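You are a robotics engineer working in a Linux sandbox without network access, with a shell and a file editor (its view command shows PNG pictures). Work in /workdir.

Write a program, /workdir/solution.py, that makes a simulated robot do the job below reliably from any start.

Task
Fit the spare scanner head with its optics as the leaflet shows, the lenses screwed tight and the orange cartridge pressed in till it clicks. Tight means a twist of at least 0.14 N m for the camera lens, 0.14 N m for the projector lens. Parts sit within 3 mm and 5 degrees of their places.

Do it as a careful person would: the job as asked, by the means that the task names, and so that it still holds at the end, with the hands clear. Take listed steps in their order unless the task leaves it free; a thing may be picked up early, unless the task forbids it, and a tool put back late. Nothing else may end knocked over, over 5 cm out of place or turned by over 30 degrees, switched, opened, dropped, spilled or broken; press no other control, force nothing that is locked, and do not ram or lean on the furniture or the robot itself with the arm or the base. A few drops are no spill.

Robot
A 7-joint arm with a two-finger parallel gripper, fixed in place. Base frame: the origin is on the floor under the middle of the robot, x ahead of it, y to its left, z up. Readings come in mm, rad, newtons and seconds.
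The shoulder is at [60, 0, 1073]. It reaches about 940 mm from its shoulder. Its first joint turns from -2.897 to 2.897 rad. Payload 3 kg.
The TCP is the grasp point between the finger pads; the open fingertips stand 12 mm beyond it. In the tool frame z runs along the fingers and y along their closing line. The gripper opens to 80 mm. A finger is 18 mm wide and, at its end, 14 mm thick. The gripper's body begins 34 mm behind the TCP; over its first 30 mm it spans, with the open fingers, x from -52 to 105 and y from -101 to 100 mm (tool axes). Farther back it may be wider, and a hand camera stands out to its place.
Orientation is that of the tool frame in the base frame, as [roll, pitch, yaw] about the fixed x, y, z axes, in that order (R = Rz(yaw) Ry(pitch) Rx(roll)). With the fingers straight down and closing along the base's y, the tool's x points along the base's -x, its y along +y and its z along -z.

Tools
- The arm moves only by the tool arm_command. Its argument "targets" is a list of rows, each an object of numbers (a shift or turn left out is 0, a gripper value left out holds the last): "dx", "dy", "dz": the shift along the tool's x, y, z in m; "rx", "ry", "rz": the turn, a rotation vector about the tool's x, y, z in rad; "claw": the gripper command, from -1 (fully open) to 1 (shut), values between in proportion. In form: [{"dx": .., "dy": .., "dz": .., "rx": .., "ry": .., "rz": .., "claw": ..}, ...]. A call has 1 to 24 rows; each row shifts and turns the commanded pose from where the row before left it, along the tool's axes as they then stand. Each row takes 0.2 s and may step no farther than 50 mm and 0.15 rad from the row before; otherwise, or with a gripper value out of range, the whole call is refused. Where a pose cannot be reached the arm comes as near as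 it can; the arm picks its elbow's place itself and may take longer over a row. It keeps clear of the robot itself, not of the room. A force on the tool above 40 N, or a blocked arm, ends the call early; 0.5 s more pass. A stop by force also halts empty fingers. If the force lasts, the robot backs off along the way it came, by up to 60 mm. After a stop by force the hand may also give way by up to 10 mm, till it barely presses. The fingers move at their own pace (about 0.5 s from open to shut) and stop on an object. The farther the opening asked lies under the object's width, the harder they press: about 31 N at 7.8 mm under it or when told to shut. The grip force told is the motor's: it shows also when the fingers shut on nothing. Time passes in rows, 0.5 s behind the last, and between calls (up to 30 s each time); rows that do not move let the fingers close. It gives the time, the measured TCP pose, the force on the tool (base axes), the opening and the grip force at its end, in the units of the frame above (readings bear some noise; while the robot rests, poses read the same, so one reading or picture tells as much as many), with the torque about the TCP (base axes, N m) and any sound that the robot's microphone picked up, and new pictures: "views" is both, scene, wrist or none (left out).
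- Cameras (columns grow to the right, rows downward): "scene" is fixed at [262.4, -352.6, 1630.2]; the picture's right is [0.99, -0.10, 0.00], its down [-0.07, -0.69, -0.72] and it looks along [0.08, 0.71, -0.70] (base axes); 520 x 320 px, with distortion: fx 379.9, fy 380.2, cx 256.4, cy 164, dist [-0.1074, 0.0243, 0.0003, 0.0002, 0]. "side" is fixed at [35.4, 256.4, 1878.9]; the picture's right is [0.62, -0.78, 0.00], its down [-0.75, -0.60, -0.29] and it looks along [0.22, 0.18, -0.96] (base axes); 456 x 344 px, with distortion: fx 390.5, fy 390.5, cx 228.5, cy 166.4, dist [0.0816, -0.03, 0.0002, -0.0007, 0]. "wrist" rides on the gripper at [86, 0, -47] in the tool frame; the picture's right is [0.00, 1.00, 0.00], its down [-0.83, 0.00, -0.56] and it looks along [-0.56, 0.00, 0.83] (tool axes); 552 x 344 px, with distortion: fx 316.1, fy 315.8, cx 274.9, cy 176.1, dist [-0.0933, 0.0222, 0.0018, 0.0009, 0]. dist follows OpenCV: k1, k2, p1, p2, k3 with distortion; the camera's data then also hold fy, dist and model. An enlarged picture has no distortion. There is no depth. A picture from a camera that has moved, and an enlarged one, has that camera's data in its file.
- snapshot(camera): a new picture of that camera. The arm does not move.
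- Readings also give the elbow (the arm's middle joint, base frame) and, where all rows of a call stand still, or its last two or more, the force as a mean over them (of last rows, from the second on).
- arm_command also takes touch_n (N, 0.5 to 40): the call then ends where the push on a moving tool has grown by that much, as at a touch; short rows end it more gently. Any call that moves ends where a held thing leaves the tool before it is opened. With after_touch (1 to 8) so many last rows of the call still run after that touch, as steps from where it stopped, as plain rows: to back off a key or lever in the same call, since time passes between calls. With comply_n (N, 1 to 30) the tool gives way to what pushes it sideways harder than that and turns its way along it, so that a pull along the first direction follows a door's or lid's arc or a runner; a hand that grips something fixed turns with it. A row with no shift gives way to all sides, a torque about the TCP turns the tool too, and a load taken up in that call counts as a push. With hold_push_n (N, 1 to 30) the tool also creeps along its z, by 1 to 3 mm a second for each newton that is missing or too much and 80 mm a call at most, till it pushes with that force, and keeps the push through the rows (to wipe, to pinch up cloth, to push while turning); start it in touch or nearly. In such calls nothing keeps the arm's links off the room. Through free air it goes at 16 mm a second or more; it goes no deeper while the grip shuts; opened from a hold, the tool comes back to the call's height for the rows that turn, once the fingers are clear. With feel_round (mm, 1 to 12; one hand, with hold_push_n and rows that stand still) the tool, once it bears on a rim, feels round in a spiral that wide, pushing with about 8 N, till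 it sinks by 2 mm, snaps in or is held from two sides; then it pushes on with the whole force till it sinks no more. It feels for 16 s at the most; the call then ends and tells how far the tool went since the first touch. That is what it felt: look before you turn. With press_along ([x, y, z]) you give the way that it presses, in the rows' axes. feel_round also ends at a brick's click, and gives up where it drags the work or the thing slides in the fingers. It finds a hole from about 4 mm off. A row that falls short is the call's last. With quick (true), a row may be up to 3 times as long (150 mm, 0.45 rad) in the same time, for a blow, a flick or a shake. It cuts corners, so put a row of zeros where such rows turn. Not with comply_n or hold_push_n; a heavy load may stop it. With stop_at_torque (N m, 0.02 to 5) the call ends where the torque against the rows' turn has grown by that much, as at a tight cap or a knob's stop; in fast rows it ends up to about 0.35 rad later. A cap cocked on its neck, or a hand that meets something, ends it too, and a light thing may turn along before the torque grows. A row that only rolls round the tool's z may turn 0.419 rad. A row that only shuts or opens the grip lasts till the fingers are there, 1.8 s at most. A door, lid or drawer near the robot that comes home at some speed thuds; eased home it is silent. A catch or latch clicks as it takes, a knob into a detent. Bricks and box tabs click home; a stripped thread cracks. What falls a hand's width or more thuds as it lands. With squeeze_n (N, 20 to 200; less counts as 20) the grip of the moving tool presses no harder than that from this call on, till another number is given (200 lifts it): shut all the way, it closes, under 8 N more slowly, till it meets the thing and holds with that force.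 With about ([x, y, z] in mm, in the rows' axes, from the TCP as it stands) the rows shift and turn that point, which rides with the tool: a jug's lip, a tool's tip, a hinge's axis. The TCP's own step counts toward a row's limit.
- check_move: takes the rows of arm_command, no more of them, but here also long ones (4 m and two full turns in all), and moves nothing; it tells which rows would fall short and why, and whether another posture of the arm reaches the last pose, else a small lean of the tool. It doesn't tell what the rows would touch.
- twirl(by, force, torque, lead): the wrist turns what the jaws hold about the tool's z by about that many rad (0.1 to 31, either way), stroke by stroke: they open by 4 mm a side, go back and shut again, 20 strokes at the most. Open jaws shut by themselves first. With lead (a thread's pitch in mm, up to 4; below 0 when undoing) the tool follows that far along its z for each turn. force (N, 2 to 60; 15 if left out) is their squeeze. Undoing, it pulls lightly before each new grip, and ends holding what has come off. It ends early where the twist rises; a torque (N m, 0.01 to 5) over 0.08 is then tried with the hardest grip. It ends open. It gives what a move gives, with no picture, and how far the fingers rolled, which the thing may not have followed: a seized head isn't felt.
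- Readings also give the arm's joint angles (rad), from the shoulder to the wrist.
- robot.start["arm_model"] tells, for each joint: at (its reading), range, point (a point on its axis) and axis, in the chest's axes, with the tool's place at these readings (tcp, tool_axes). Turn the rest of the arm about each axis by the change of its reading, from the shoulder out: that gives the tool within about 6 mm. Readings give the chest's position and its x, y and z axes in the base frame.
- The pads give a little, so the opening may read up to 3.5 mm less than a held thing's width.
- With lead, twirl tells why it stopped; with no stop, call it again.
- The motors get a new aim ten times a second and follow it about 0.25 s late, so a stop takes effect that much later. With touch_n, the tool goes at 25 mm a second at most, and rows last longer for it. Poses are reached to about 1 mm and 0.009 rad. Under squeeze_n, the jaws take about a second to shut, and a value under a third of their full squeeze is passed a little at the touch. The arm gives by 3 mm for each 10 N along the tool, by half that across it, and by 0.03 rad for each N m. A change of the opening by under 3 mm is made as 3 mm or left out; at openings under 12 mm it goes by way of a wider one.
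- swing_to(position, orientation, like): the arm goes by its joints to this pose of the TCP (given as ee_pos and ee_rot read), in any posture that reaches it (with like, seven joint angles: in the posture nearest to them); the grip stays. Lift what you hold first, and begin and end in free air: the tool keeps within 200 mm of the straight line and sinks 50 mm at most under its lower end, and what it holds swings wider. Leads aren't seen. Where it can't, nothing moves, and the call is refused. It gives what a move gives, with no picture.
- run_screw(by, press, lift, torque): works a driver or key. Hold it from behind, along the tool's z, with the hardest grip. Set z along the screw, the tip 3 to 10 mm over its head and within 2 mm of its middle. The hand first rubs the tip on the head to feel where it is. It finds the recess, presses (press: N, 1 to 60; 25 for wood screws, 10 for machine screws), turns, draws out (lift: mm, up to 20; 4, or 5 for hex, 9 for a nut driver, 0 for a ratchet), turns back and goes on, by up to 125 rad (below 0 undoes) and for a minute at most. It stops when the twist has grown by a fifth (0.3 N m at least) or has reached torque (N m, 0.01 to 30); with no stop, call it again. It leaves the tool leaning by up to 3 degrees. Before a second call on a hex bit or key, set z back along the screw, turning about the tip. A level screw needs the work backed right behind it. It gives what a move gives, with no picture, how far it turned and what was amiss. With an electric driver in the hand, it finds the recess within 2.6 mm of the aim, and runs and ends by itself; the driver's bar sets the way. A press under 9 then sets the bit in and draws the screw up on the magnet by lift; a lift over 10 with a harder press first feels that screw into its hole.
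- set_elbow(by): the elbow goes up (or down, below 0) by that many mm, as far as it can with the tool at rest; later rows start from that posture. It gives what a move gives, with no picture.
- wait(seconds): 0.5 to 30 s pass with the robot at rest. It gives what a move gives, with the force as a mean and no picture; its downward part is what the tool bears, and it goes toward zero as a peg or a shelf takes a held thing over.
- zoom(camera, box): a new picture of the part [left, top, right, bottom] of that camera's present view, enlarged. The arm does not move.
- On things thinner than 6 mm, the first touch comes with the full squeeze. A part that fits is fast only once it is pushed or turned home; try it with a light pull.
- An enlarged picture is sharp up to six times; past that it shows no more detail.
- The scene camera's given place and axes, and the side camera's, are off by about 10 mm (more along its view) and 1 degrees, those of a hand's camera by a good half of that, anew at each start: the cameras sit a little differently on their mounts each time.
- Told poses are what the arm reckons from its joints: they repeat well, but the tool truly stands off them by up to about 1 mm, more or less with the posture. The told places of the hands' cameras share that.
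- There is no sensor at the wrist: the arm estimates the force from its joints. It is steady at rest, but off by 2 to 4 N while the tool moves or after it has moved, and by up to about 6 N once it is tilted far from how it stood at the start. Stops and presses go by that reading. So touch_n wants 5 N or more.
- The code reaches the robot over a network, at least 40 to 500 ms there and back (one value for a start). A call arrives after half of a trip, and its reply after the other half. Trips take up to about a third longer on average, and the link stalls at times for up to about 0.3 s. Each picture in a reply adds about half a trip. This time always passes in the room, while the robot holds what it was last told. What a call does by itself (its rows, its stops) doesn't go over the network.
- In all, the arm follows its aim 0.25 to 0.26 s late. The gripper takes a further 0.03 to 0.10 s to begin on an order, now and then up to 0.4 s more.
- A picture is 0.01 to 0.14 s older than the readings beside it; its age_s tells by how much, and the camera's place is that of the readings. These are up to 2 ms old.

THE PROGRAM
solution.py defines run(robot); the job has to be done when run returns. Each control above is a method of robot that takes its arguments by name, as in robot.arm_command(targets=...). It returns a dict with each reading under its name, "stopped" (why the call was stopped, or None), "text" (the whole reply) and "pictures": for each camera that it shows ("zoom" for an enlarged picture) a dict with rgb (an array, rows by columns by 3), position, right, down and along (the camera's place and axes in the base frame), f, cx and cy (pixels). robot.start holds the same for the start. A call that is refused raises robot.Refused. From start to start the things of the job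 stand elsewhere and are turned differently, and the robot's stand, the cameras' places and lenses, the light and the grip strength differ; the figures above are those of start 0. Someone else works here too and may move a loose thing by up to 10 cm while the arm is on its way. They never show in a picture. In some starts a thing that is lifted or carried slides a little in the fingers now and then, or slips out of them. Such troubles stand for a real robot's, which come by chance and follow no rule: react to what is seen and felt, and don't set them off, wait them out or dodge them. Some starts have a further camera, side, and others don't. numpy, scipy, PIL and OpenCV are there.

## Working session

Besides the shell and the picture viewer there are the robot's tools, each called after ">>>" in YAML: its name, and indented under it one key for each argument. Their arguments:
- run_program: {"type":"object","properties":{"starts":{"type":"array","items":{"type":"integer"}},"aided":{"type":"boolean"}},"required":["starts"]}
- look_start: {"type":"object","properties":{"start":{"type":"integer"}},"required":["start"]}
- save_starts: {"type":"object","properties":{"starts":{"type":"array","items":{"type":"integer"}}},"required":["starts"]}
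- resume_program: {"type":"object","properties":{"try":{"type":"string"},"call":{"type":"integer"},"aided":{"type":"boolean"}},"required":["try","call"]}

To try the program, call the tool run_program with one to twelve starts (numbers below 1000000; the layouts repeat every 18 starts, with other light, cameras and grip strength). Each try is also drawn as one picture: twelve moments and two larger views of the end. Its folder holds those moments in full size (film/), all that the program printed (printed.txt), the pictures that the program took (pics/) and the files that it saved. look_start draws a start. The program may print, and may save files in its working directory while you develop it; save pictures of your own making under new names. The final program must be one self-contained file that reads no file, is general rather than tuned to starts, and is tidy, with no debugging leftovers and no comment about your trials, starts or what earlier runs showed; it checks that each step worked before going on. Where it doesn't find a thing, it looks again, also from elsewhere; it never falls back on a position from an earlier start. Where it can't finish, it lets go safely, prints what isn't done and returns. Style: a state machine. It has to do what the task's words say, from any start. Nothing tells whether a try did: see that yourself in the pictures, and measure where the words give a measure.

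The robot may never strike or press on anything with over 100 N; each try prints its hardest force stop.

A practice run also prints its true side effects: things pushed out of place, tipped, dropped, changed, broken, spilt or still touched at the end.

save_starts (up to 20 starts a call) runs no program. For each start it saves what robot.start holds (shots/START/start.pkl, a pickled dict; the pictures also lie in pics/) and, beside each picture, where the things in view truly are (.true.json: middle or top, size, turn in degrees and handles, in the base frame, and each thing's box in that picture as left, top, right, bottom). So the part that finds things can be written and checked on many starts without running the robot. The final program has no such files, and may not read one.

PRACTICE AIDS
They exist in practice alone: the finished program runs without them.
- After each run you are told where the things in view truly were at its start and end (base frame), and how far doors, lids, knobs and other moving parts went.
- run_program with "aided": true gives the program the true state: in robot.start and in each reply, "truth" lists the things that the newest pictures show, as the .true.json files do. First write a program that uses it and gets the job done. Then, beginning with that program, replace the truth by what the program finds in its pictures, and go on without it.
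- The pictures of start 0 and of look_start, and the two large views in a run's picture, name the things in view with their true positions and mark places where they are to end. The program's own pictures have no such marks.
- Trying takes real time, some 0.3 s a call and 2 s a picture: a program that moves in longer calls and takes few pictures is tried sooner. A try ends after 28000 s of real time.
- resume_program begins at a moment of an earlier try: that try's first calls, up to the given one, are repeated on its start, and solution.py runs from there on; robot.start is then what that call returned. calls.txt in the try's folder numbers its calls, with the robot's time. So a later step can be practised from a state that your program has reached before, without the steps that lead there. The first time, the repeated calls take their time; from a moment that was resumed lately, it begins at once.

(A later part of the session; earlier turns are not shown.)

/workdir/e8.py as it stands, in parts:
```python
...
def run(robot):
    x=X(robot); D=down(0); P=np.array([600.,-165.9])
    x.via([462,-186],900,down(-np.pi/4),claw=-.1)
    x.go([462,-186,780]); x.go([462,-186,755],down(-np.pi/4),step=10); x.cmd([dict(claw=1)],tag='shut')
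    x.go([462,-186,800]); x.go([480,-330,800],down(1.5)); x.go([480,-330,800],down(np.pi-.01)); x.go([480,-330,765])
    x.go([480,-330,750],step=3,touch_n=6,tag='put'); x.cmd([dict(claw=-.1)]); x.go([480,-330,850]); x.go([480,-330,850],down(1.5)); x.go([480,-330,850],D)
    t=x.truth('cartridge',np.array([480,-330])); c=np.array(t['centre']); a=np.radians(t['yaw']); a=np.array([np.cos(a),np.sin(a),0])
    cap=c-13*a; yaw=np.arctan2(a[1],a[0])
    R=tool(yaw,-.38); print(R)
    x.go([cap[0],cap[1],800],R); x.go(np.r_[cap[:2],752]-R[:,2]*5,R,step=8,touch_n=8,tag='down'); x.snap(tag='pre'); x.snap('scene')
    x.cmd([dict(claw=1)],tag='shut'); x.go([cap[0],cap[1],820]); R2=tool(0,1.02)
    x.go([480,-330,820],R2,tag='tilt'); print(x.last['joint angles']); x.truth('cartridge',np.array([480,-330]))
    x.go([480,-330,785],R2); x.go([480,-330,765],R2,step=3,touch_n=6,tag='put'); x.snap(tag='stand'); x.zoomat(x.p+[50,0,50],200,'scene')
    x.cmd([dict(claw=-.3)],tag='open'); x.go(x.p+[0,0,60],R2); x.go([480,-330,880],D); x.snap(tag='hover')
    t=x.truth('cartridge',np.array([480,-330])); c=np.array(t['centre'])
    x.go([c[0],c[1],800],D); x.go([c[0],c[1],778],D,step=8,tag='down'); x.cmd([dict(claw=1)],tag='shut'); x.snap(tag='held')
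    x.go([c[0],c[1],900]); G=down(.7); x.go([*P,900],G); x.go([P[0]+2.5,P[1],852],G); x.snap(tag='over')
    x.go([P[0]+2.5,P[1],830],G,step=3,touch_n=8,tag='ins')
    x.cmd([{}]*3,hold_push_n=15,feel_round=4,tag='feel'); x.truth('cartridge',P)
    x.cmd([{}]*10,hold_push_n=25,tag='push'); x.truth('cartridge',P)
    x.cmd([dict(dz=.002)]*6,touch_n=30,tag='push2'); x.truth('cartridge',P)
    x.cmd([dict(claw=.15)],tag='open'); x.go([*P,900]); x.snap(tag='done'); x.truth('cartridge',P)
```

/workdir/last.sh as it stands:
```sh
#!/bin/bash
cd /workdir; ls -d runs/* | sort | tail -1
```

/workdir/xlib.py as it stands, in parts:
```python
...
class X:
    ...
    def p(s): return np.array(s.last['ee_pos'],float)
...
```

View /workdir/v/a.png

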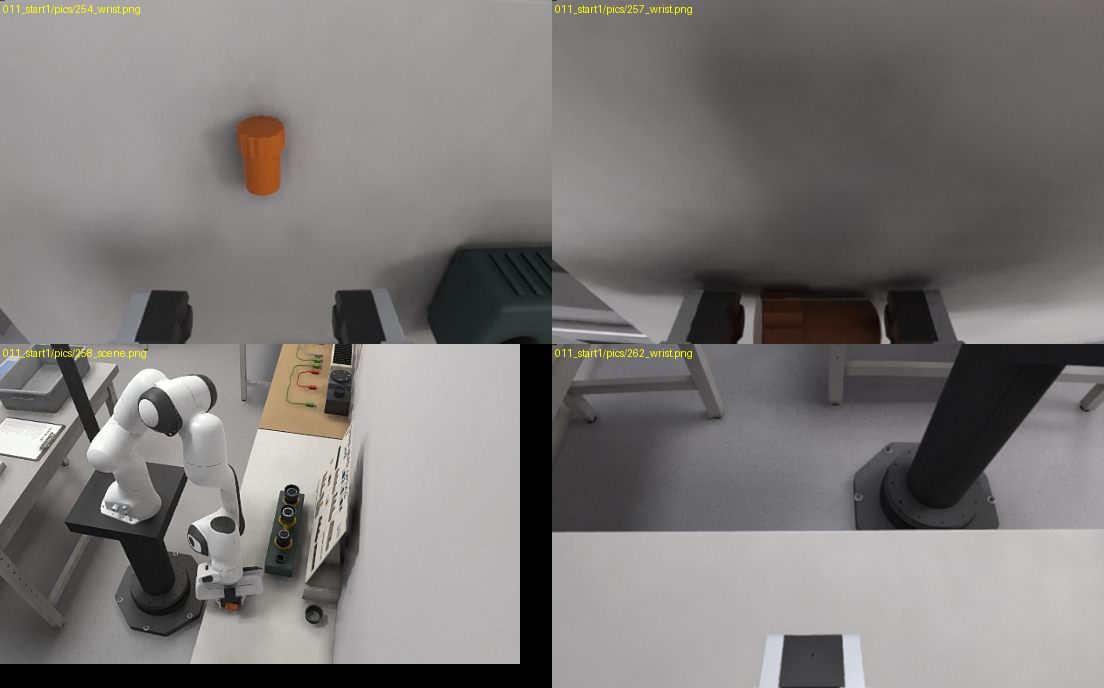

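```bash
cd /workdir && sed -i "s/a=np.radians(t\['yaw'\])/a=0./; s/; x.zoomat(x.p+\[50,0,50\],200,'scene')/; x.snap('scene')/" e8.py && cat xlib.py e8.py > solution.py
```

```text
(no output)
```

>>> resume_program:
  try: "010_start1"
  call: 196
  aided: true

```text
start 1: the program ran to its end; ended at 387 s after 52 calls; force stops 1, the hardest at 43 N; side effects: none; picture: runs/012_start1/film.png
truly, at the start (base frame, mm): blue filter middle [629.0, 176.0, 749.0], turned 34.0 degrees; lens hood middle [727.0, -311.0, 754.0], turned 127.0 degrees; blue filter middle [708.0, 389.0, 749.0], turned -46.0 degrees; lens hood middle [541.0, -243.0, 754.0], turned 92.0 degrees; blue filter middle [578.0, 290.0, 749.0], turned -18.0 degrees; lens hood middle [579.0, -353.0, 754.0], turned 24.0 degrees; yellow lens guard middle [479.0, 17.0, 752.0], turned 90.0 degrees; camera lens middle [534.0, 228.0, 765.0], turned 80.0 degrees; projector lens middle [424.0, 220.0, 765.0], turned -84.0 degrees; camera lens middle [703.0, 279.0, 765.0], turned 122.0 degrees; drying cartridge middle [462.0, -186.0, 751.0], turned 135.0 degrees; leaflet middle [741.0, -35.0, 958.0], turned -90.0 degrees; spare scanner head middle [600.0, -35.0, 773.0], turned -90.0 degrees
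truly, at the end (base frame, mm): lens hood middle [727.0, -311.0, 754.0], turned 127.0 degrees; lens hood middle [600.0, 80.0, 839.0], turned 45.0 degrees; lens hood middle [600.0, -10.0, 839.0], turned 24.0 degrees; yellow lens guard middle [600.0, -10.0, 807.0], turned 90.0 degrees; camera lens middle [600.0, 80.0, 820.0], turned 80.0 degrees; projector lens middle [600.0, -10.0, 820.0], turned -16.0 degrees; camera lens middle [600.0, -100.0, 820.0], turned -168.0 degrees; drying cartridge middle [600.0, -165.0, 814.0], turned 28.0 degrees; spare scanner head middle [600.0, -35.0, 773.0], turned -90.0 degrees; leaflet middle [743.0, -35.0, 958.0], turned -90.0 degrees
, -330.0, 800.4] rot [-3.138, -0.003, 3.134] F [0.1, 1.2, 0.5] T [0.03, 0.06, 0.15] w 51.7 0.0 q7 -0.714 
down t 367.9 p [480.0, -329.6, 777.3] rot [-3.141, 0.004, -3.138] F [0.1, -0.5, 0.6] T [0.08, 0.03, 0.22] w 51.7 0.0 q7 -0.735 
shut t 368.8 p [479.9, -329.6, 777.4] rot [-3.141, 0.004, -3.138] F [0.2, -0.5, 0.6] T [0.09, 0.04, 0.23] w 22.7 42.8 q7 -0.735 
go t 370.1 p [481.1, -330.4, 900.4] rot [3.138, 0.0, -3.14] F [-0.6, 0.6, -0.8] T [0.11, -0.02, -0.03] w 22.7 42.8 q7 -0.698 
go t 371.7 p [599.8, -166.9, 899.3] rot [3.138, 0.0, -2.442] F [-0.6, -1.3, 0.1] T [0.1, -0.04, 0.19] w 22.7 42.7 q7 -0.972 
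go t 372.6 p [602.8, -165.9, 852.6] rot [-3.135, -0.003, -2.442] F [0.4, -0.4, -1.3] T [0.16, 0.14, 0.19] w 22.7 42.9 q7 -0.948 
ins t 374.4 p [602.3, -166.1, 844.3] rot [-3.139, 0.0, -2.442] F [1.3, -0.2, -2.0] T [0.21, 0.14, 0.15] w 22.7 43.4 q7 -0.953 stopped in row 6: the force on the tool changed by as much as was asked; the commanded pos
feel t 379.9 p [602.0, -164.0, 834.3] rot [-3.133, 0.005, -2.442] F [-1.2, -0.7, 1.8] T [0.28, -0.01, 0.01] w 22.8 42.8 q7 -0.946 stopped in row 3: it sank and bears again, or is held from two sides; the commanded pose i
    >> ['the tool went since the first touch: [-0.3, 2.0, -9.8]']
   TRUTH [{'name': 'drying cartridge', 'centre': [601.0, -164.0, 816.0], 'size': [24.0, 24.0, 38.0], 'yaw': 27.0, 'tilt': 5, 'foot_top_z': [796.0, 836.0]}]
push t 382.5 p [602.0, -164.2, 832.3] rot [-3.133, 0.007, -2.444] F [-10.3, 1.8, 24.2] T [0.4, 0.16, 0.04] w 22.8 43.1 q7 -0.946 
    >> ['heard: snap']
   TRUTH [{'name': 'drying cartridge', 'centre': [601.0, -164.0, 814.0], 'size': [24.0, 24.0, 38.0], 'yaw': 28.0, 'tilt': 4, 'foot_top_z': [794.0, 834.0]}]
push2 t 384.2 p [602.4, -163.9, 828.4] rot [-3.126, 0.012, -2.446] F [-4.2, -1.8, 3.8] T [0.2, 0.02, 0.12] w 22.7 43.5 q7 -0.944 stopped in row 6: the force on the tool passed its limit at 43 N (the readings are from af
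   TRUTH [{'name': 'drying cartridge', 'centre': [601.0, -164.0, 814.0], 'size': [24.0, 24.0, 38.0], 'yaw': 28.0, 'tilt': 4, 'foot_top_z': [795.0, 834.0]}]
open t 385.9 p [602.0, -164.2, 828.3] rot [-3.128, 0.014, -2.445] F [-0.2, -1.1, -0.4] T [0.28, -0.02, 0.06] w 33.7 0.1 q7 -0.948 
go t 386.9 p [601.6, -165.4, 899.2] rot [-3.129, 0.009, -2.447] F [0.2, -0.7, -3.5] T [0.2, 0.03, 0.0] w 33.7 0.1 q7 -0.962 
   TRUTH [{'name': 'drying cartridge', 'centre': [600.0, -165.0, 814.0], 'size': [24.0, 24.0, 38.0], 'yaw': 28.0, 'tilt': 0, 'foot_top_z': [795.0, 833.0]}]
```

```bash
cd /workdir; tail -n +15 $(./last.sh)/printed.txt | cut -c1-330; ls $(./last.sh)/pics
```

```text
go t 350.0 p [479.3, -330.5, 850.1] rot [-3.136, -0.002, 3.14] F [-0.2, 0.5, -0.5] T [0.05, 0.04, 0.0] w 44.3 0.2 q7 -0.651 
   TRUTH [{'name': 'drying cartridge', 'centre': [479.0, -332.0, 751.0], 'size': [24.0, 24.0, 38.0], 'yaw': -72.0, 'tilt': 85, 'foot_top_z': [735.0, 767.0]}]
[[-0.929  0.     0.371]
 [ 0.     1.     0.   ]
 [-0.371  0.    -0.929]]
go t 351.2 p [467.0, -331.7, 799.6] rot [3.14, 0.381, -3.131] F [0.3, -0.7, 0.7] T [0.08, 0.05, 0.2] w 44.3 0.1 q7 -1.278 
down t 353.6 p [463.5, -332.8, 756.1] rot [3.14, 0.38, 3.133] F [-0.6, -1.3, 0.6] T [0.28, -0.09, 0.15] w 44.3 0.0 q7 -1.297 
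shut t 354.7 p [463.6, -332.6, 756.0] rot [3.138, 0.38, 3.133] F [-0.5, -0.7, 0.8] T [0.24, -0.09, 0.1] w 22.7 43.1 q7 -1.297 
go t 355.7 p [466.0, -331.5, 820.7] rot [3.138, 0.379, 3.133] F [0.9, -1.1, -0.9] T [0.16, 0.04, 0.0] w 22.7 43.0 q7 -1.236 
tilt t 358.4 p [479.9, -329.4, 820.6] rot [-3.135, -1.023, 3.134] F [-0.6, -0.8, -3.3] T [0.16, 0.66, -0.07] w 22.7 42.7 q7 -0.429 
[-0.339, 0.895, -0.201, 1.471, -0.307, 1.703, -0.429]
   TRUTH [{'name': 'drying cartridge', 'centre': [478.0, -329.0, 804.0], 'size': [24.0, 24.0, 38.0], 'yaw': -12.0, 'tilt': 5, 'foot_top_z': [784.0, 824.0]}]
go t 359.4 p [480.3, -330.2, 784.4] rot [3.138, -1.017, -3.131] F [-1.0, 1.2, -1.9] T [0.1, 0.52, 0.22] w 22.7 42.9 q7 -0.422 
put t 361.1 p [480.5, -330.7, 776.4] rot [3.138, -1.017, -3.14] F [0.0, 1.8, -0.7] T [-0.04, 0.51, 0.23] w 22.7 43.1 q7 -0.417 stopped in row 6: the force on the tool changed by as much as was asked; the commanded pos
open t 362.3 p [480.1, -330.4, 776.3] rot [3.138, -1.017, -3.14] F [-0.2, 1.1, -2.0] T [-0.01, 0.45, 0.18] w 51.7 0.1 q7 -0.417 
go t 363.3 p [479.9, -330.1, 836.3] rot [-3.14, -1.023, 3.14] F [-1.5, 2.7, -3.3] T [0.06, 0.52, 0.2] w 51.7 0.0 q7 -0.442 
go t 365.4 p [480.4, -329.9, 879.8] rot [-3.141, 0.003, -3.136] F [-0.3, -0.9, -1.5] T [0.2, 0.05, -0.02] w 51.7 0.0 q7 -0.705 
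   TRUTH [{'name': 'drying cartridge', 'centre': [480.0, -330.0, 759.0], 'size': [24.0, 24.0, 38.0], 'yaw': -13.0, 'tilt': 0, 'foot_top_z': [740.0, 778.0]}]
go t 366.7 p [479.2, -330.0, 800.4] rot [-3.138, -0.003, 3.134] F [0.1, 1.2, 0.5] T [0.03, 0.06, 0.15] w 51.7 0.0 q7 -0.714 
down t 367.9 p [480.0, -329.6, 777.3] rot [-3.141, 0.004, -3.138] F [0.1, -0.5, 0.6] T [0.08, 0.03, 0.22] w 51.7 0.0 q7 -0.735 
shut t 368.8 p [479.9, -329.6, 777.4] rot [-3.141, 0.004, -3.138] F [0.2, -0.5, 0.6] T [0.09, 0.04, 0.23] w 22.7 42.8 q7 -0.735 
go t 370.1 p [481.1, -330.4, 900.4] rot [3.138, 0.0, -3.14] F [-0.6, 0.6, -0.8] T [0.11, -0.02, -0.03] w 22.7 42.8 q7 -0.698 
go t 371.7 p [599.8, -166.9, 899.3] rot [3.138, 0.0, -2.442] F [-0.6, -1.3, 0.1] T [0.1, -0.04, 0.19] w 22.7 42.7 q7 -0.972 
go t 372.6 p [602.8, -165.9, 852.6] rot [-3.135, -0.003, -2.442] F [0.4, -0.4, -1.3] T [0.16, 0.14, 0.19] w 22.7 42.9 q7 -0.948 
ins t 374.4 p [602.3, -166.1, 844.3] rot [-3.139, 0.0, -2.442] F [1.3, -0.2, -2.0] T [0.21, 0.14, 0.15] w 22.7 43.4 q7 -0.953 stopped in row 6: the force on the tool changed by as much as was asked; the commanded pos
feel t 379.9 p [602.0, -164.0, 834.3] rot [-3.133, 0.005, -2.442] F [-1.2, -0.7, 1.8] T [0.28, -0.01, 0.01] w 22.8 42.8 q7 -0.946 stopped in row 3: it sank and bears again, or is held from two sides; the commanded pose i
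    >> ['the tool went since the first touch: [-0.3, 2.0, -9.8]']
   TRUTH [{'name': 'drying cartridge', 'centre': [601.0, -164.0, 816.0], 'size': [24.0, 24.0, 38.0], 'yaw': 27.0, 'tilt': 5, 'foot_top_z': [796.0, 836.0]}]
push t 382.5 p [602.0, -164.2, 832.3] rot [-3.133, 0.007, -2.444] F [-10.3, 1.8, 24.2] T [0.4, 0.16, 0.04] w 22.8 43.1 q7 -0.946 
    >> ['heard: snap']
   TRUTH [{'name': 'drying cartridge', 'centre': [601.0, -164.0, 814.0], 'size': [24.0, 24.0, 38.0], 'yaw': 28.0, 'tilt': 4, 'foot_top_z': [794.0, 834.0]}]
push2 t 384.2 p [602.4, -163.9, 828.4] rot [-3.126, 0.012, -2.446] F [-4.2, -1.8, 3.8] T [0.2, 0.02, 0.12] w 22.7 43.5 q7 -0.944 stopped in row 6: the force on the tool passed its limit at 43 N (the readings are from af
   TRUTH [{'name': 'drying cartridge', 'centre': [601.0, -164.0, 814.0], 'size': [24.0, 24.0, 38.0], 'yaw': 28.0, 'tilt': 4, 'foot_top_z': [795.0, 834.0]}]
open t 385.9 p [602.0, -164.2, 828.3] rot [-3.128, 0.014, -2.445] F [-0.2, -1.1, -0.4] T [0.28, -0.02, 0.06] w 33.7 0.1 q7 -0.948 
go t 386.9 p [601.6, -165.4, 899.2] rot [-3.129, 0.009, -2.447] F [0.2, -0.7, -3.5] T [0.2, 0.03, 0.0] w 33.7 0.1 q7 -0.962 
   TRUTH [{'name': 'drying cartridge', 'centre': [600.0, -165.0, 814.0], 'size': [24.0, 24.0, 38.0], 'yaw': 28.0, 'tilt': 0, 'foot_top_z': [795.0, 833.0]}]
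254_wrist.json
254_wrist.png
257_wrist.json
257_wrist.png
258_scene.json
258_scene.png
262_wrist.json
262_wrist.png
265_wrist.json
265_wrist.png
266_scene.json
266_scene.png
270_wrist.json
270_wrist.png
271_wrist.json
271_wrist.png
275_wrist.json
275_wrist.png
279_wrist.json
279_wrist.png
282_wrist.json
282_wrist.png
285_wrist.json
285_wrist.png
287_wrist.json
287_wrist.png
290_wrist.json
290_wrist.png
291_wrist.json
291_wrist.png
```

```bash
cd /workdir && python3 - <<'E'
import pickle,cv2,numpy as np
L=pickle.load(open('runs/007_start1/log.pkl','rb'))
for i,e in enumerate(L): print(i,e['tag'],e['p'].round(),e['pic']['rgb'].shape)
L=pickle.load(open('runs/004_start1/log.pkl','rb'))
for i,e in enumerate(L): print(i,e['tag'],e['p'].round(),e['pic']['rgb'].shape)
E
cat mont.py; ls shots/0 shots/0/pics; python3 mont.py v/a.png 3 0.8 $(for i in 0 1 2 3 4 5 6 7 8 9 10 11; do echo shots/$i/pics/000_wrist.png; done)
```

```text
0 hand [ 470. -250.  999.] (321, 520, 3)
1 hand [ 470. -250. 1000.] (321, 520, 3)
2 hand [ 471. -350. 1150.] (321, 520, 3)
3 hand [ 470. -350. 1150.] (321, 520, 3)
4 bench [ 561. -329. 1000.] (344, 552, 3)
5 bench [ 560. -330.  900.] (344, 552, 3)
6 bench [ 499. -249. 1049.] (344, 552, 3)
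7 bench [ 499.  251. 1051.] (344, 552, 3)
8 bench [560. 300. 900.] (344, 552, 3)
9 bench [ 479.  300. 1000.] (344, 552, 3)
10 bench [ 476. -300. 1002.] (344, 552, 3)
11 cal [562. -10. 928.] (344, 552, 3)
12 calz [562. -10. 928.] (347, 552, 3)
13 cal [540. -10. 900.] (344, 552, 3)
14 calz [540. -10. 900.] (347, 552, 3)
15 cal [600. -10. 900.] (344, 552, 3)
16 calz [600. -10. 900.] (347, 552, 3)
17 cal [581. -50. 899.] (344, 552, 3)
18 calz [581. -50. 899.] (347, 552, 3)
19 cal [580.  40. 900.] (344, 552, 3)
20 calz [580.  40. 900.] (347, 552, 3)
21 cal [580. -10. 880.] (344, 552, 3)
22 calz [580. -10. 880.] (347, 552, 3)
23 cal [579. -10. 880.] (344, 552, 3)
24 calz [579. -10. 880.] (347, 552, 3)
25 cal [591. -10. 850.] (344, 552, 3)
26 calz [591. -10. 850.] (347, 552, 3)
27 cal [ 590. -130.  850.] (344, 552, 3)
28 calz [ 590. -130.  850.] (347, 552, 3)
29 cal [ 589. -129.  930.] (344, 552, 3)
30 calz [ 589. -129.  930.] (347, 552, 3)
0 head [580. -35. 920.] (344, 552, 3)
1 head [580. -35. 920.] (344, 552, 3)
2 head [580. -35. 920.] (344, 552, 3)
3 head [580.  56. 881.] (344, 552, 3)
4 head [579. -35. 859.] (344, 552, 3)
5 head [ 580. -135.  860.] (344, 552, 3)
6  [ 580. -135.  860.] (347, 552, 3)
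7  [ 580. -135.  860.] (347, 552, 3)
8 filter [638. 291. 890.] (347, 552, 3)
9 filter [538. 290. 849.] (347, 552, 3)
10 camera [594. 228. 890.] (347, 552, 3)
11 camera [495. 227. 849.] (347, 552, 3)
12 projector [483. 220. 890.] (347, 552, 3)
13 projector [384. 220. 850.] (347, 552, 3)
14 guard [538.  16. 890.] (347, 552, 3)
15 guard [438.  18. 851.] (347, 552, 3)
16 cartridge [ 521. -187.  890.] (347, 552, 3)
17 cartridge [ 422. -187.  850.] (347, 552, 3)
18 hood [ 601. -243.  891.] (347, 552, 3)
19 hood [ 501. -243.  851.] (347, 552, 3)
20  [ 542. -243.  948.] (320, 520, 3)
import sys
from PIL import Image, ImageDraw
def mont(out, files, cols=2, scale=1.0, label=True):
    ims=[Image.open(f).convert('RGB') for f in files]
    ims=[i.resize((int(i.width*scale),int(i.height*scale)),Image.LANCZOS) for i in ims]
    w=max(i.width for i in ims);h=max(i.height for i in ims)
    rows=(len(ims)+cols-1)//cols
    M=Image.new('RGB',(w*cols,h*rows))
    for k,i in enumerate(ims):
        M.paste(i,((k%cols)*w,(k//cols)*h))
        if label: ImageDraw.Draw(M).text(((k%cols)*w+3,(k//cols)*h+3),'/'.join(files[k].split('/')[-3:]),fill=(255,255,0))
    M.save(out)
if __name__=='__main__':
    mont(sys.argv[1],sys.argv[4:],int(sys.argv[2]),float(sys.argv[3]))
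shots/0:
pics
start.pkl

shots/0/pics:
000_scene.json
000_scene.png
000_scene.true.json
000_side.json
000_side.png
000_side.true.json
000_wrist.json
000_wrist.png
000_wrist.true.json
```

View /workdir/v/a.png

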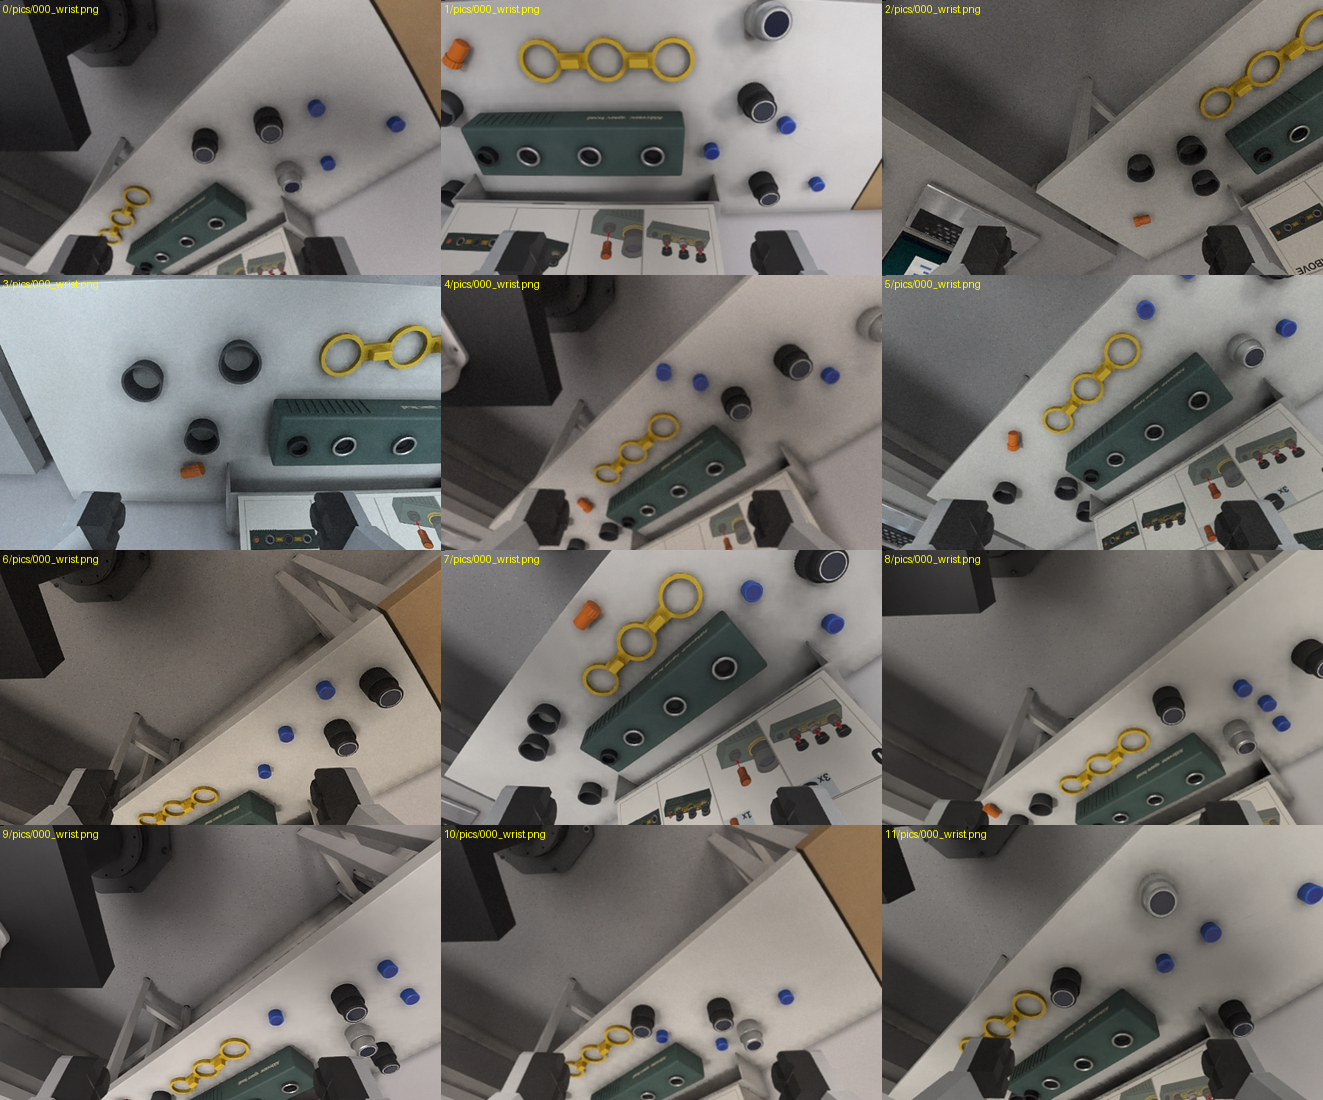

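```bash
cd /workdir && python3 mont.py v/a.png 4 0.62 $(for i in $(seq 0 17); do echo shots/$i/pics/000_scene.png; done); python3 - <<'E'
import pickle,cv2,numpy as np
L=pickle.load(open('runs/007_start1/log.pkl','rb'))
M=pickle.load(open('runs/004_start1/log.pkl','rb'))
ims=[L[i]['pic']['rgb'][:344] for i in (4,5,8,9,11,25)]+[M[i]['pic']['rgb'][:344] for i in (8,10,12,14,16,18)]
im=np.vstack([np.hstack(ims[k:k+3]) for k in range(0,12,3)])
cv2.imwrite('v/b.png',cv2.resize(im,None,fx=.8,fy=.8,interpolation=cv2.INTER_AREA)[...,::-1])
E
```

```text
(no output)
```

View /workdir/v/a.png

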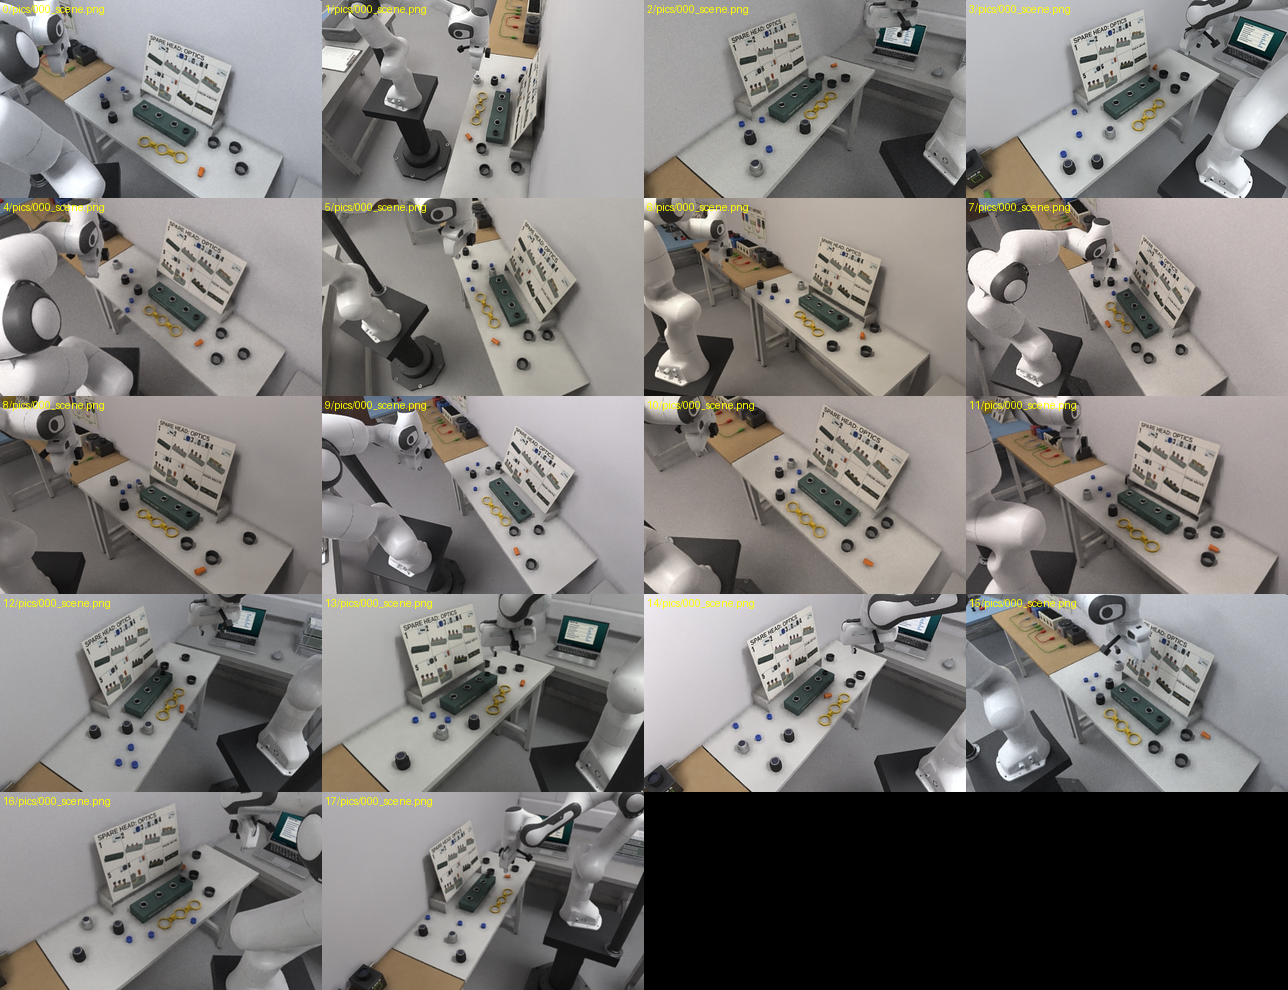

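View /workdir/v/b.png

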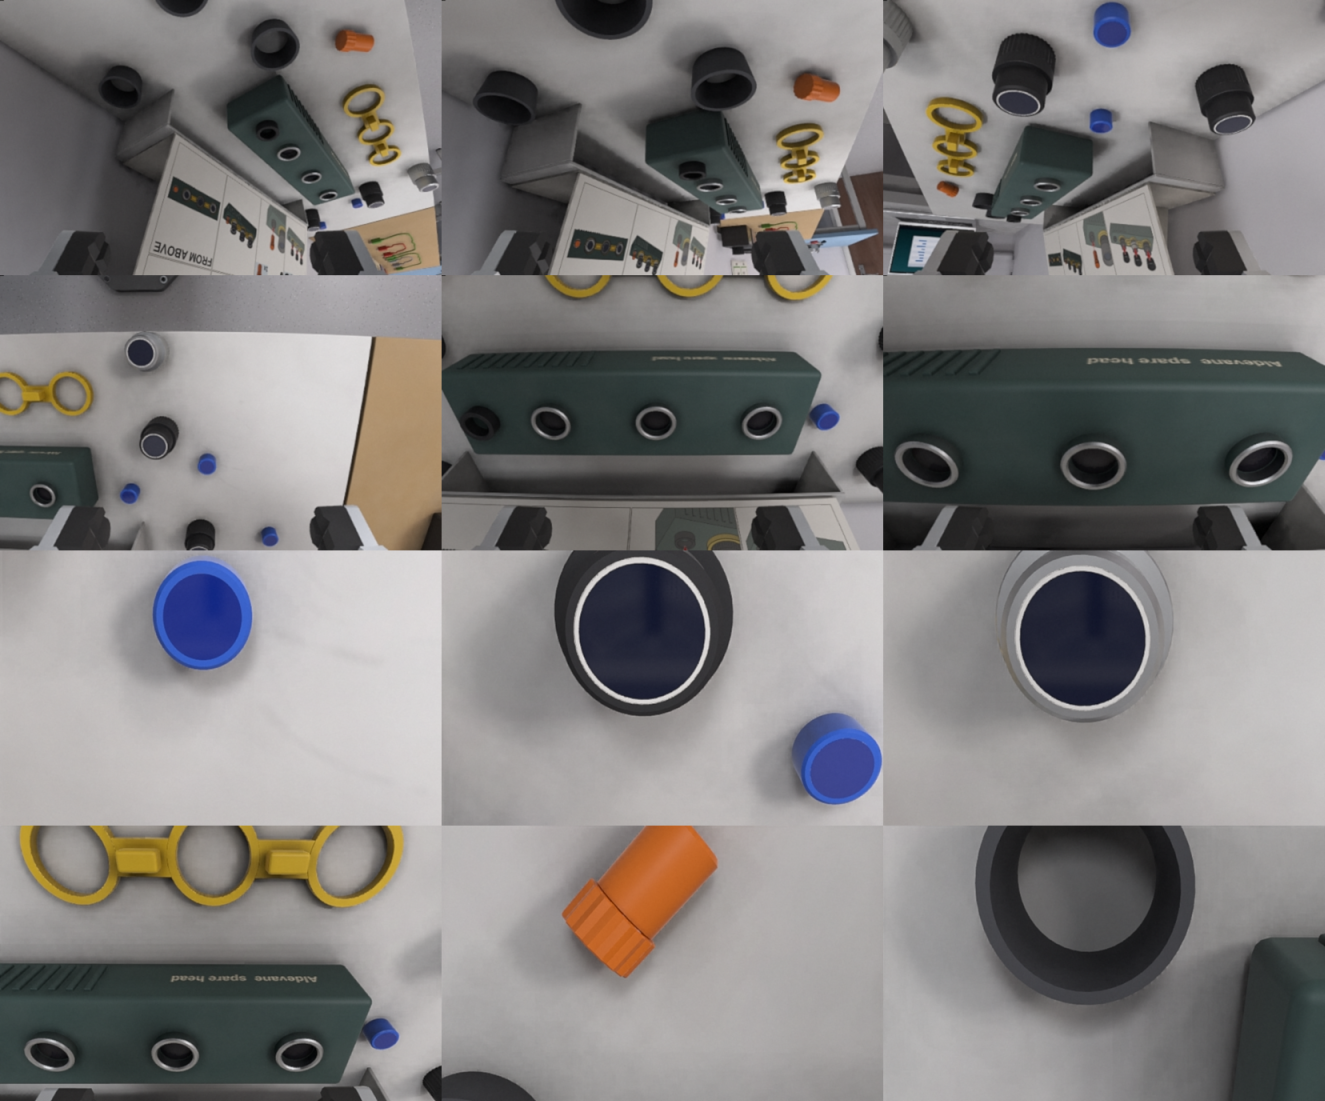

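```bash
cd /workdir && cat > tr.py <<'E'
import json,glob,pickle,numpy as np
def truth(i):
    out=[]
    for f in sorted(glob.glob(f'shots/{i}/pics/*.true.json')):
        d=json.load(open(f)); d=d['things'] if isinstance(d,dict) and 'things' in d else d
        for t in d:
            if not any(o['name']==t['name'] and o['centre']==t['centre'] for o in out): out.append(t)
    return out
if __name__=='__main__':
  for i in range(18):
    T=truth(i); s=pickle.load(open(f'shots/{i}/start.pkl','rb'))
    h=[t for t in T if 'head' in t['name']][0]; a=np.radians(h['yaw']); M=np.array([[np.cos(a),np.sin(a)],[-np.sin(a),np.cos(a)]])
    f=lambda p:(M@(np.array(p[:2])-h['centre'][:2])).round().astype(int).tolist()
    print(i,'sh',f([60,0]),'tcp',f(s['ee_pos']),s['ee_pos'][2],[(t['name'].split()[-1][:4],*f(t['centre']),int(np.hypot(t['centre'][0]-60,t['centre'][1]))) for t in T if np.hypot(t['centre'][0]-60,t['centre'][1])>720 and 'leaf' not in t['name']], [f(t['centre']) for t in T if 'leaf' in t['name']])
  print(s.keys()); print(s['arm_model']); print(s['text'])
E
python3 tr.py; grep -h -i "check_move" -A3 runs/*/calls.txt | head; grep -h -i "fall short\|falls short\|would" runs/*/printed.txt | head -5 | cut -c1-600
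```

```text
Traceback (most recent call last):
  File "/workdir/tr.py", line 12, in <module>
    h=[t for t in T if 'head' in t['name']][0]; a=np.radians(h['yaw']); M=np.array([[np.cos(a),np.sin(a)],[-np.sin(a),np.cos(a)]])
      ~~~~~~~~~~~~~~~~~~~~~~~~~~~~~~~~~~~~~^^^
IndexError: list index out of range
```

```bash
cd /workdir && head -c 700 shots/0/pics/000_scene.true.json; echo; python3 -c "
from tr import *
print([t['name'] for t in truth(0)])"; ls shots/1/pics
```

```text
{"time_s": 0.0, "things": [{"name": "blue filter", "centre": [98.0, 796.0, 749.0], "size": [25.0, 25.0, 18.0], "yaw": 40.0, "tilt": 0, "foot_top_z": [740.0, 758.0], "box": [171, 124, 179, 131]}, {"name": "lens hood", "centre": [672.0, 114.0, 754.0], "size": [54.0, 54.0, 28.0], "yaw": 137.0, "tilt": 0, "foot_top_z": [740.0, 768.0], "box": [379, 261, 402, 284]}, {"name": "blue filter", "centre": [185.0, 694.0, 749.0], "size": [25.0, 25.0, 18.0], "yaw": -174.0, "tilt": 0, "foot_top_z": [740.0, 758.0], "box": [195, 139, 202, 147]}, {"name": "lens hood", "centre": [681.0, 220.0, 754.0], "size": [54.0, 54.0, 28.0], "yaw": 163.0, "tilt": 0, "foot_top_z": [740.0, 768.0], "box": [369, 228, 390, 249]}
['blue filter', 'lens hood', 'blue filter', 'lens hood', 'blue filter', 'lens hood', 'yellow lens guard', 'camera lens', 'projector lens', 'camera lens', 'drying cartridge']
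000_scene.json
000_scene.png
000_scene.true.json
000_side.json
000_side.png
000_side.true.json
000_wrist.json
000_wrist.png
000_wrist.true.json
```

```bash
cd /workdir && python3 - <<'E'
from tr import *
for i in range(18):
    T=truth(i); s=pickle.load(open(f'shots/{i}/start.pkl','rb'))
    print(i,len(T),s['ee_pos'],[(t['name'].split()[-1][:4],t['centre'][:2],int(np.hypot(t['centre'][0]-60,t['centre'][1]))) for t in T if np.hypot(t['centre'][0]-60,t['centre'][1])>730 or np.hypot(t['centre'][0]-60,t['centre'][1])<380])
print(s.keys()); print(s['arm_model']); print(s['text'])
E
```

```text
0 11 [-25.9, 484.5, 1068.5] [('filt', [98.0, 796.0], 796)]
1 13 [467.6, 84.4, 1040.6] [('hood', [727.0, -311.0], 735), ('filt', [708.0, 389.0], 755)]
2 11 [400.5, 137.1, 1086.2] [('filt', [378.0, 682.0], 752), ('filt', [367.0, 770.0], 828), ('lens', [265.0, 730.0], 758), ('cart', [808.0, 227.0], 781)]
3 13 [412.5, -274.5, 1007.4] [('guar', [426.0, -21.0], 366)]
4 12 [12.2, 418.2, 1070.4] [('lens', [6.0, 741.0], 742)]
5 13 [350.4, 360.1, 1101.3] [('hood', [737.0, 284.0], 734), ('hood', [824.0, 329.0], 831), ('leaf', [654.0, 534.0], 798)]
6 11 [54.0, 489.2, 1014.6] [('hood', [864.0, 371.0], 885), ('hood', [802.0, 191.0], 766), ('lens', [171.0, 731.0], 739), ('lens', [439.0, 749.0], 839), ('cart', [797.0, 306.0], 798)]
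7 13 [252.8, 432.2, 1052.4] [('lens', [188.0, 767.0], 777)]
8 11 [150.9, 378.1, 1042.0] [('filt', [355.0, 712.0], 770), ('hood', [858.0, 272.0], 843)]
9 11 [-17.5, 410.1, 1021.3] [('filt', [178.0, 744.0], 753), ('lens', [330.0, 749.0], 796)]
10 11 [55.6, 490.4, 1052.4] [('hood', [832.0, 313.0], 833), ('hood', [751.0, 262.0], 739), ('filt', [284.0, 719.0], 753), ('lens', [372.0, 664.0], 733)]
11 13 [136.1, 520.7, 1012.0] [('filt', [142.0, 796.0], 800), ('hood', [744.0, 340.0], 763), ('lens', [358.0, 750.0], 807), ('leaf', [548.0, 570.0], 750)]
12 13 [390.7, 197.8, 1108.0] [('lens', [311.0, 722.0], 764), ('leaf', [584.0, 534.0], 748)]
13 13 [404.8, 267.1, 1004.5] [('hood', [812.0, 286.0], 804), ('leaf', [619.0, 499.0], 749)]
14 13 [418.3, 246.0, 1087.5] [('filt', [424.0, 651.0], 745), ('filt', [391.0, 808.0], 873), ('hood', [840.0, 271.0], 825), ('filt', [312.0, 701.0], 744), ('lens', [265.0, 761.0], 788), ('leaf', [654.0, 534.0], 798)]
15 13 [485.3, -112.4, 1081.2] [('cart', [665.0, -442.0], 749)]
16 13 [83.3, -391.5, 1088.9] [('filt', [229.0, -294.0], 339), ('hood', [179.0, -781.0], 790)]
17 13 [410.9, 103.5, 1016.3] [('filt', [754.0, 362.0], 782), ('lens', [711.0, 461.0], 797)]
dict_keys(['stopped', 'text', 't', 'ee_pos', 'ee_rot', 'ft_force', 'ft_torque', 'width', 'finger_force', 'joint angles', 'elbow', 'chest position', 'chest axes', 'pictures', 'arm_model'])
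{'at': [0.27454, -0.49515, 0.01239, 2.71608, 0.00698, 0.92153, 0.27803], 'range': [[-2.86234, 2.86234], [-1.72788, 1.72788], [-2.86234, 2.86234], [0.10472, 3.03687], [-2.86234, 2.86234], [-0.57596, 3.12414], [-3.64774, 2.07694]], 'point': [[60.0, 0.0, 0.0], [60.0, 0.0, 0.0], [-84.5, -40.7, 278.1], [-14.9, -20.0, 317.2], [326.5, 79.2, 150.4], [326.5, 79.2, 150.4], [411.0, 103.5, 43.3]], 'axis': [[0.0, 0.0, 1.0], [-0.2712, 0.9625, 0.0], [-0.4573, -0.1288, 0.8799], [-0.2817, 0.9595, -0.0059], [0.7647, 0.2208, -0.6054], [-0.2777, 0.9607, -0.0004], [-0.0008, -0.0006, -1.0]], 'slides': [False, False, False, False, False, False, False], 'tcp': [410.9, 103.5, -56.7], 'tool_axes': [[-1.0, -0.0033, 0.0008], [-0.0033, 1.0, -0.0006], [-0.0008, -0.0006, -1.0]]}
t: 0.0
ee_pos: [410.9, 103.5, 1016.3]
ee_rot: [3.142, 0.0, -3.138]
ft_force: [0.0, 0.0, 0.0]
ft_torque: [0.0, 0.0, 0.0]
width: 80.0
finger_force: 0.1
joint angles: [0.274, -0.496, 0.012, 2.716, 0.007, 0.922, 0.278]
elbow: [-14.9, -20.1, 1389.9]
chest position: [0.1, -0.0, 1073.1]
chest axes: [[1.0, 0.0, 0.0], [0.0, 1.0, 0.0], [0.0, 0.0, 1.0]]
```

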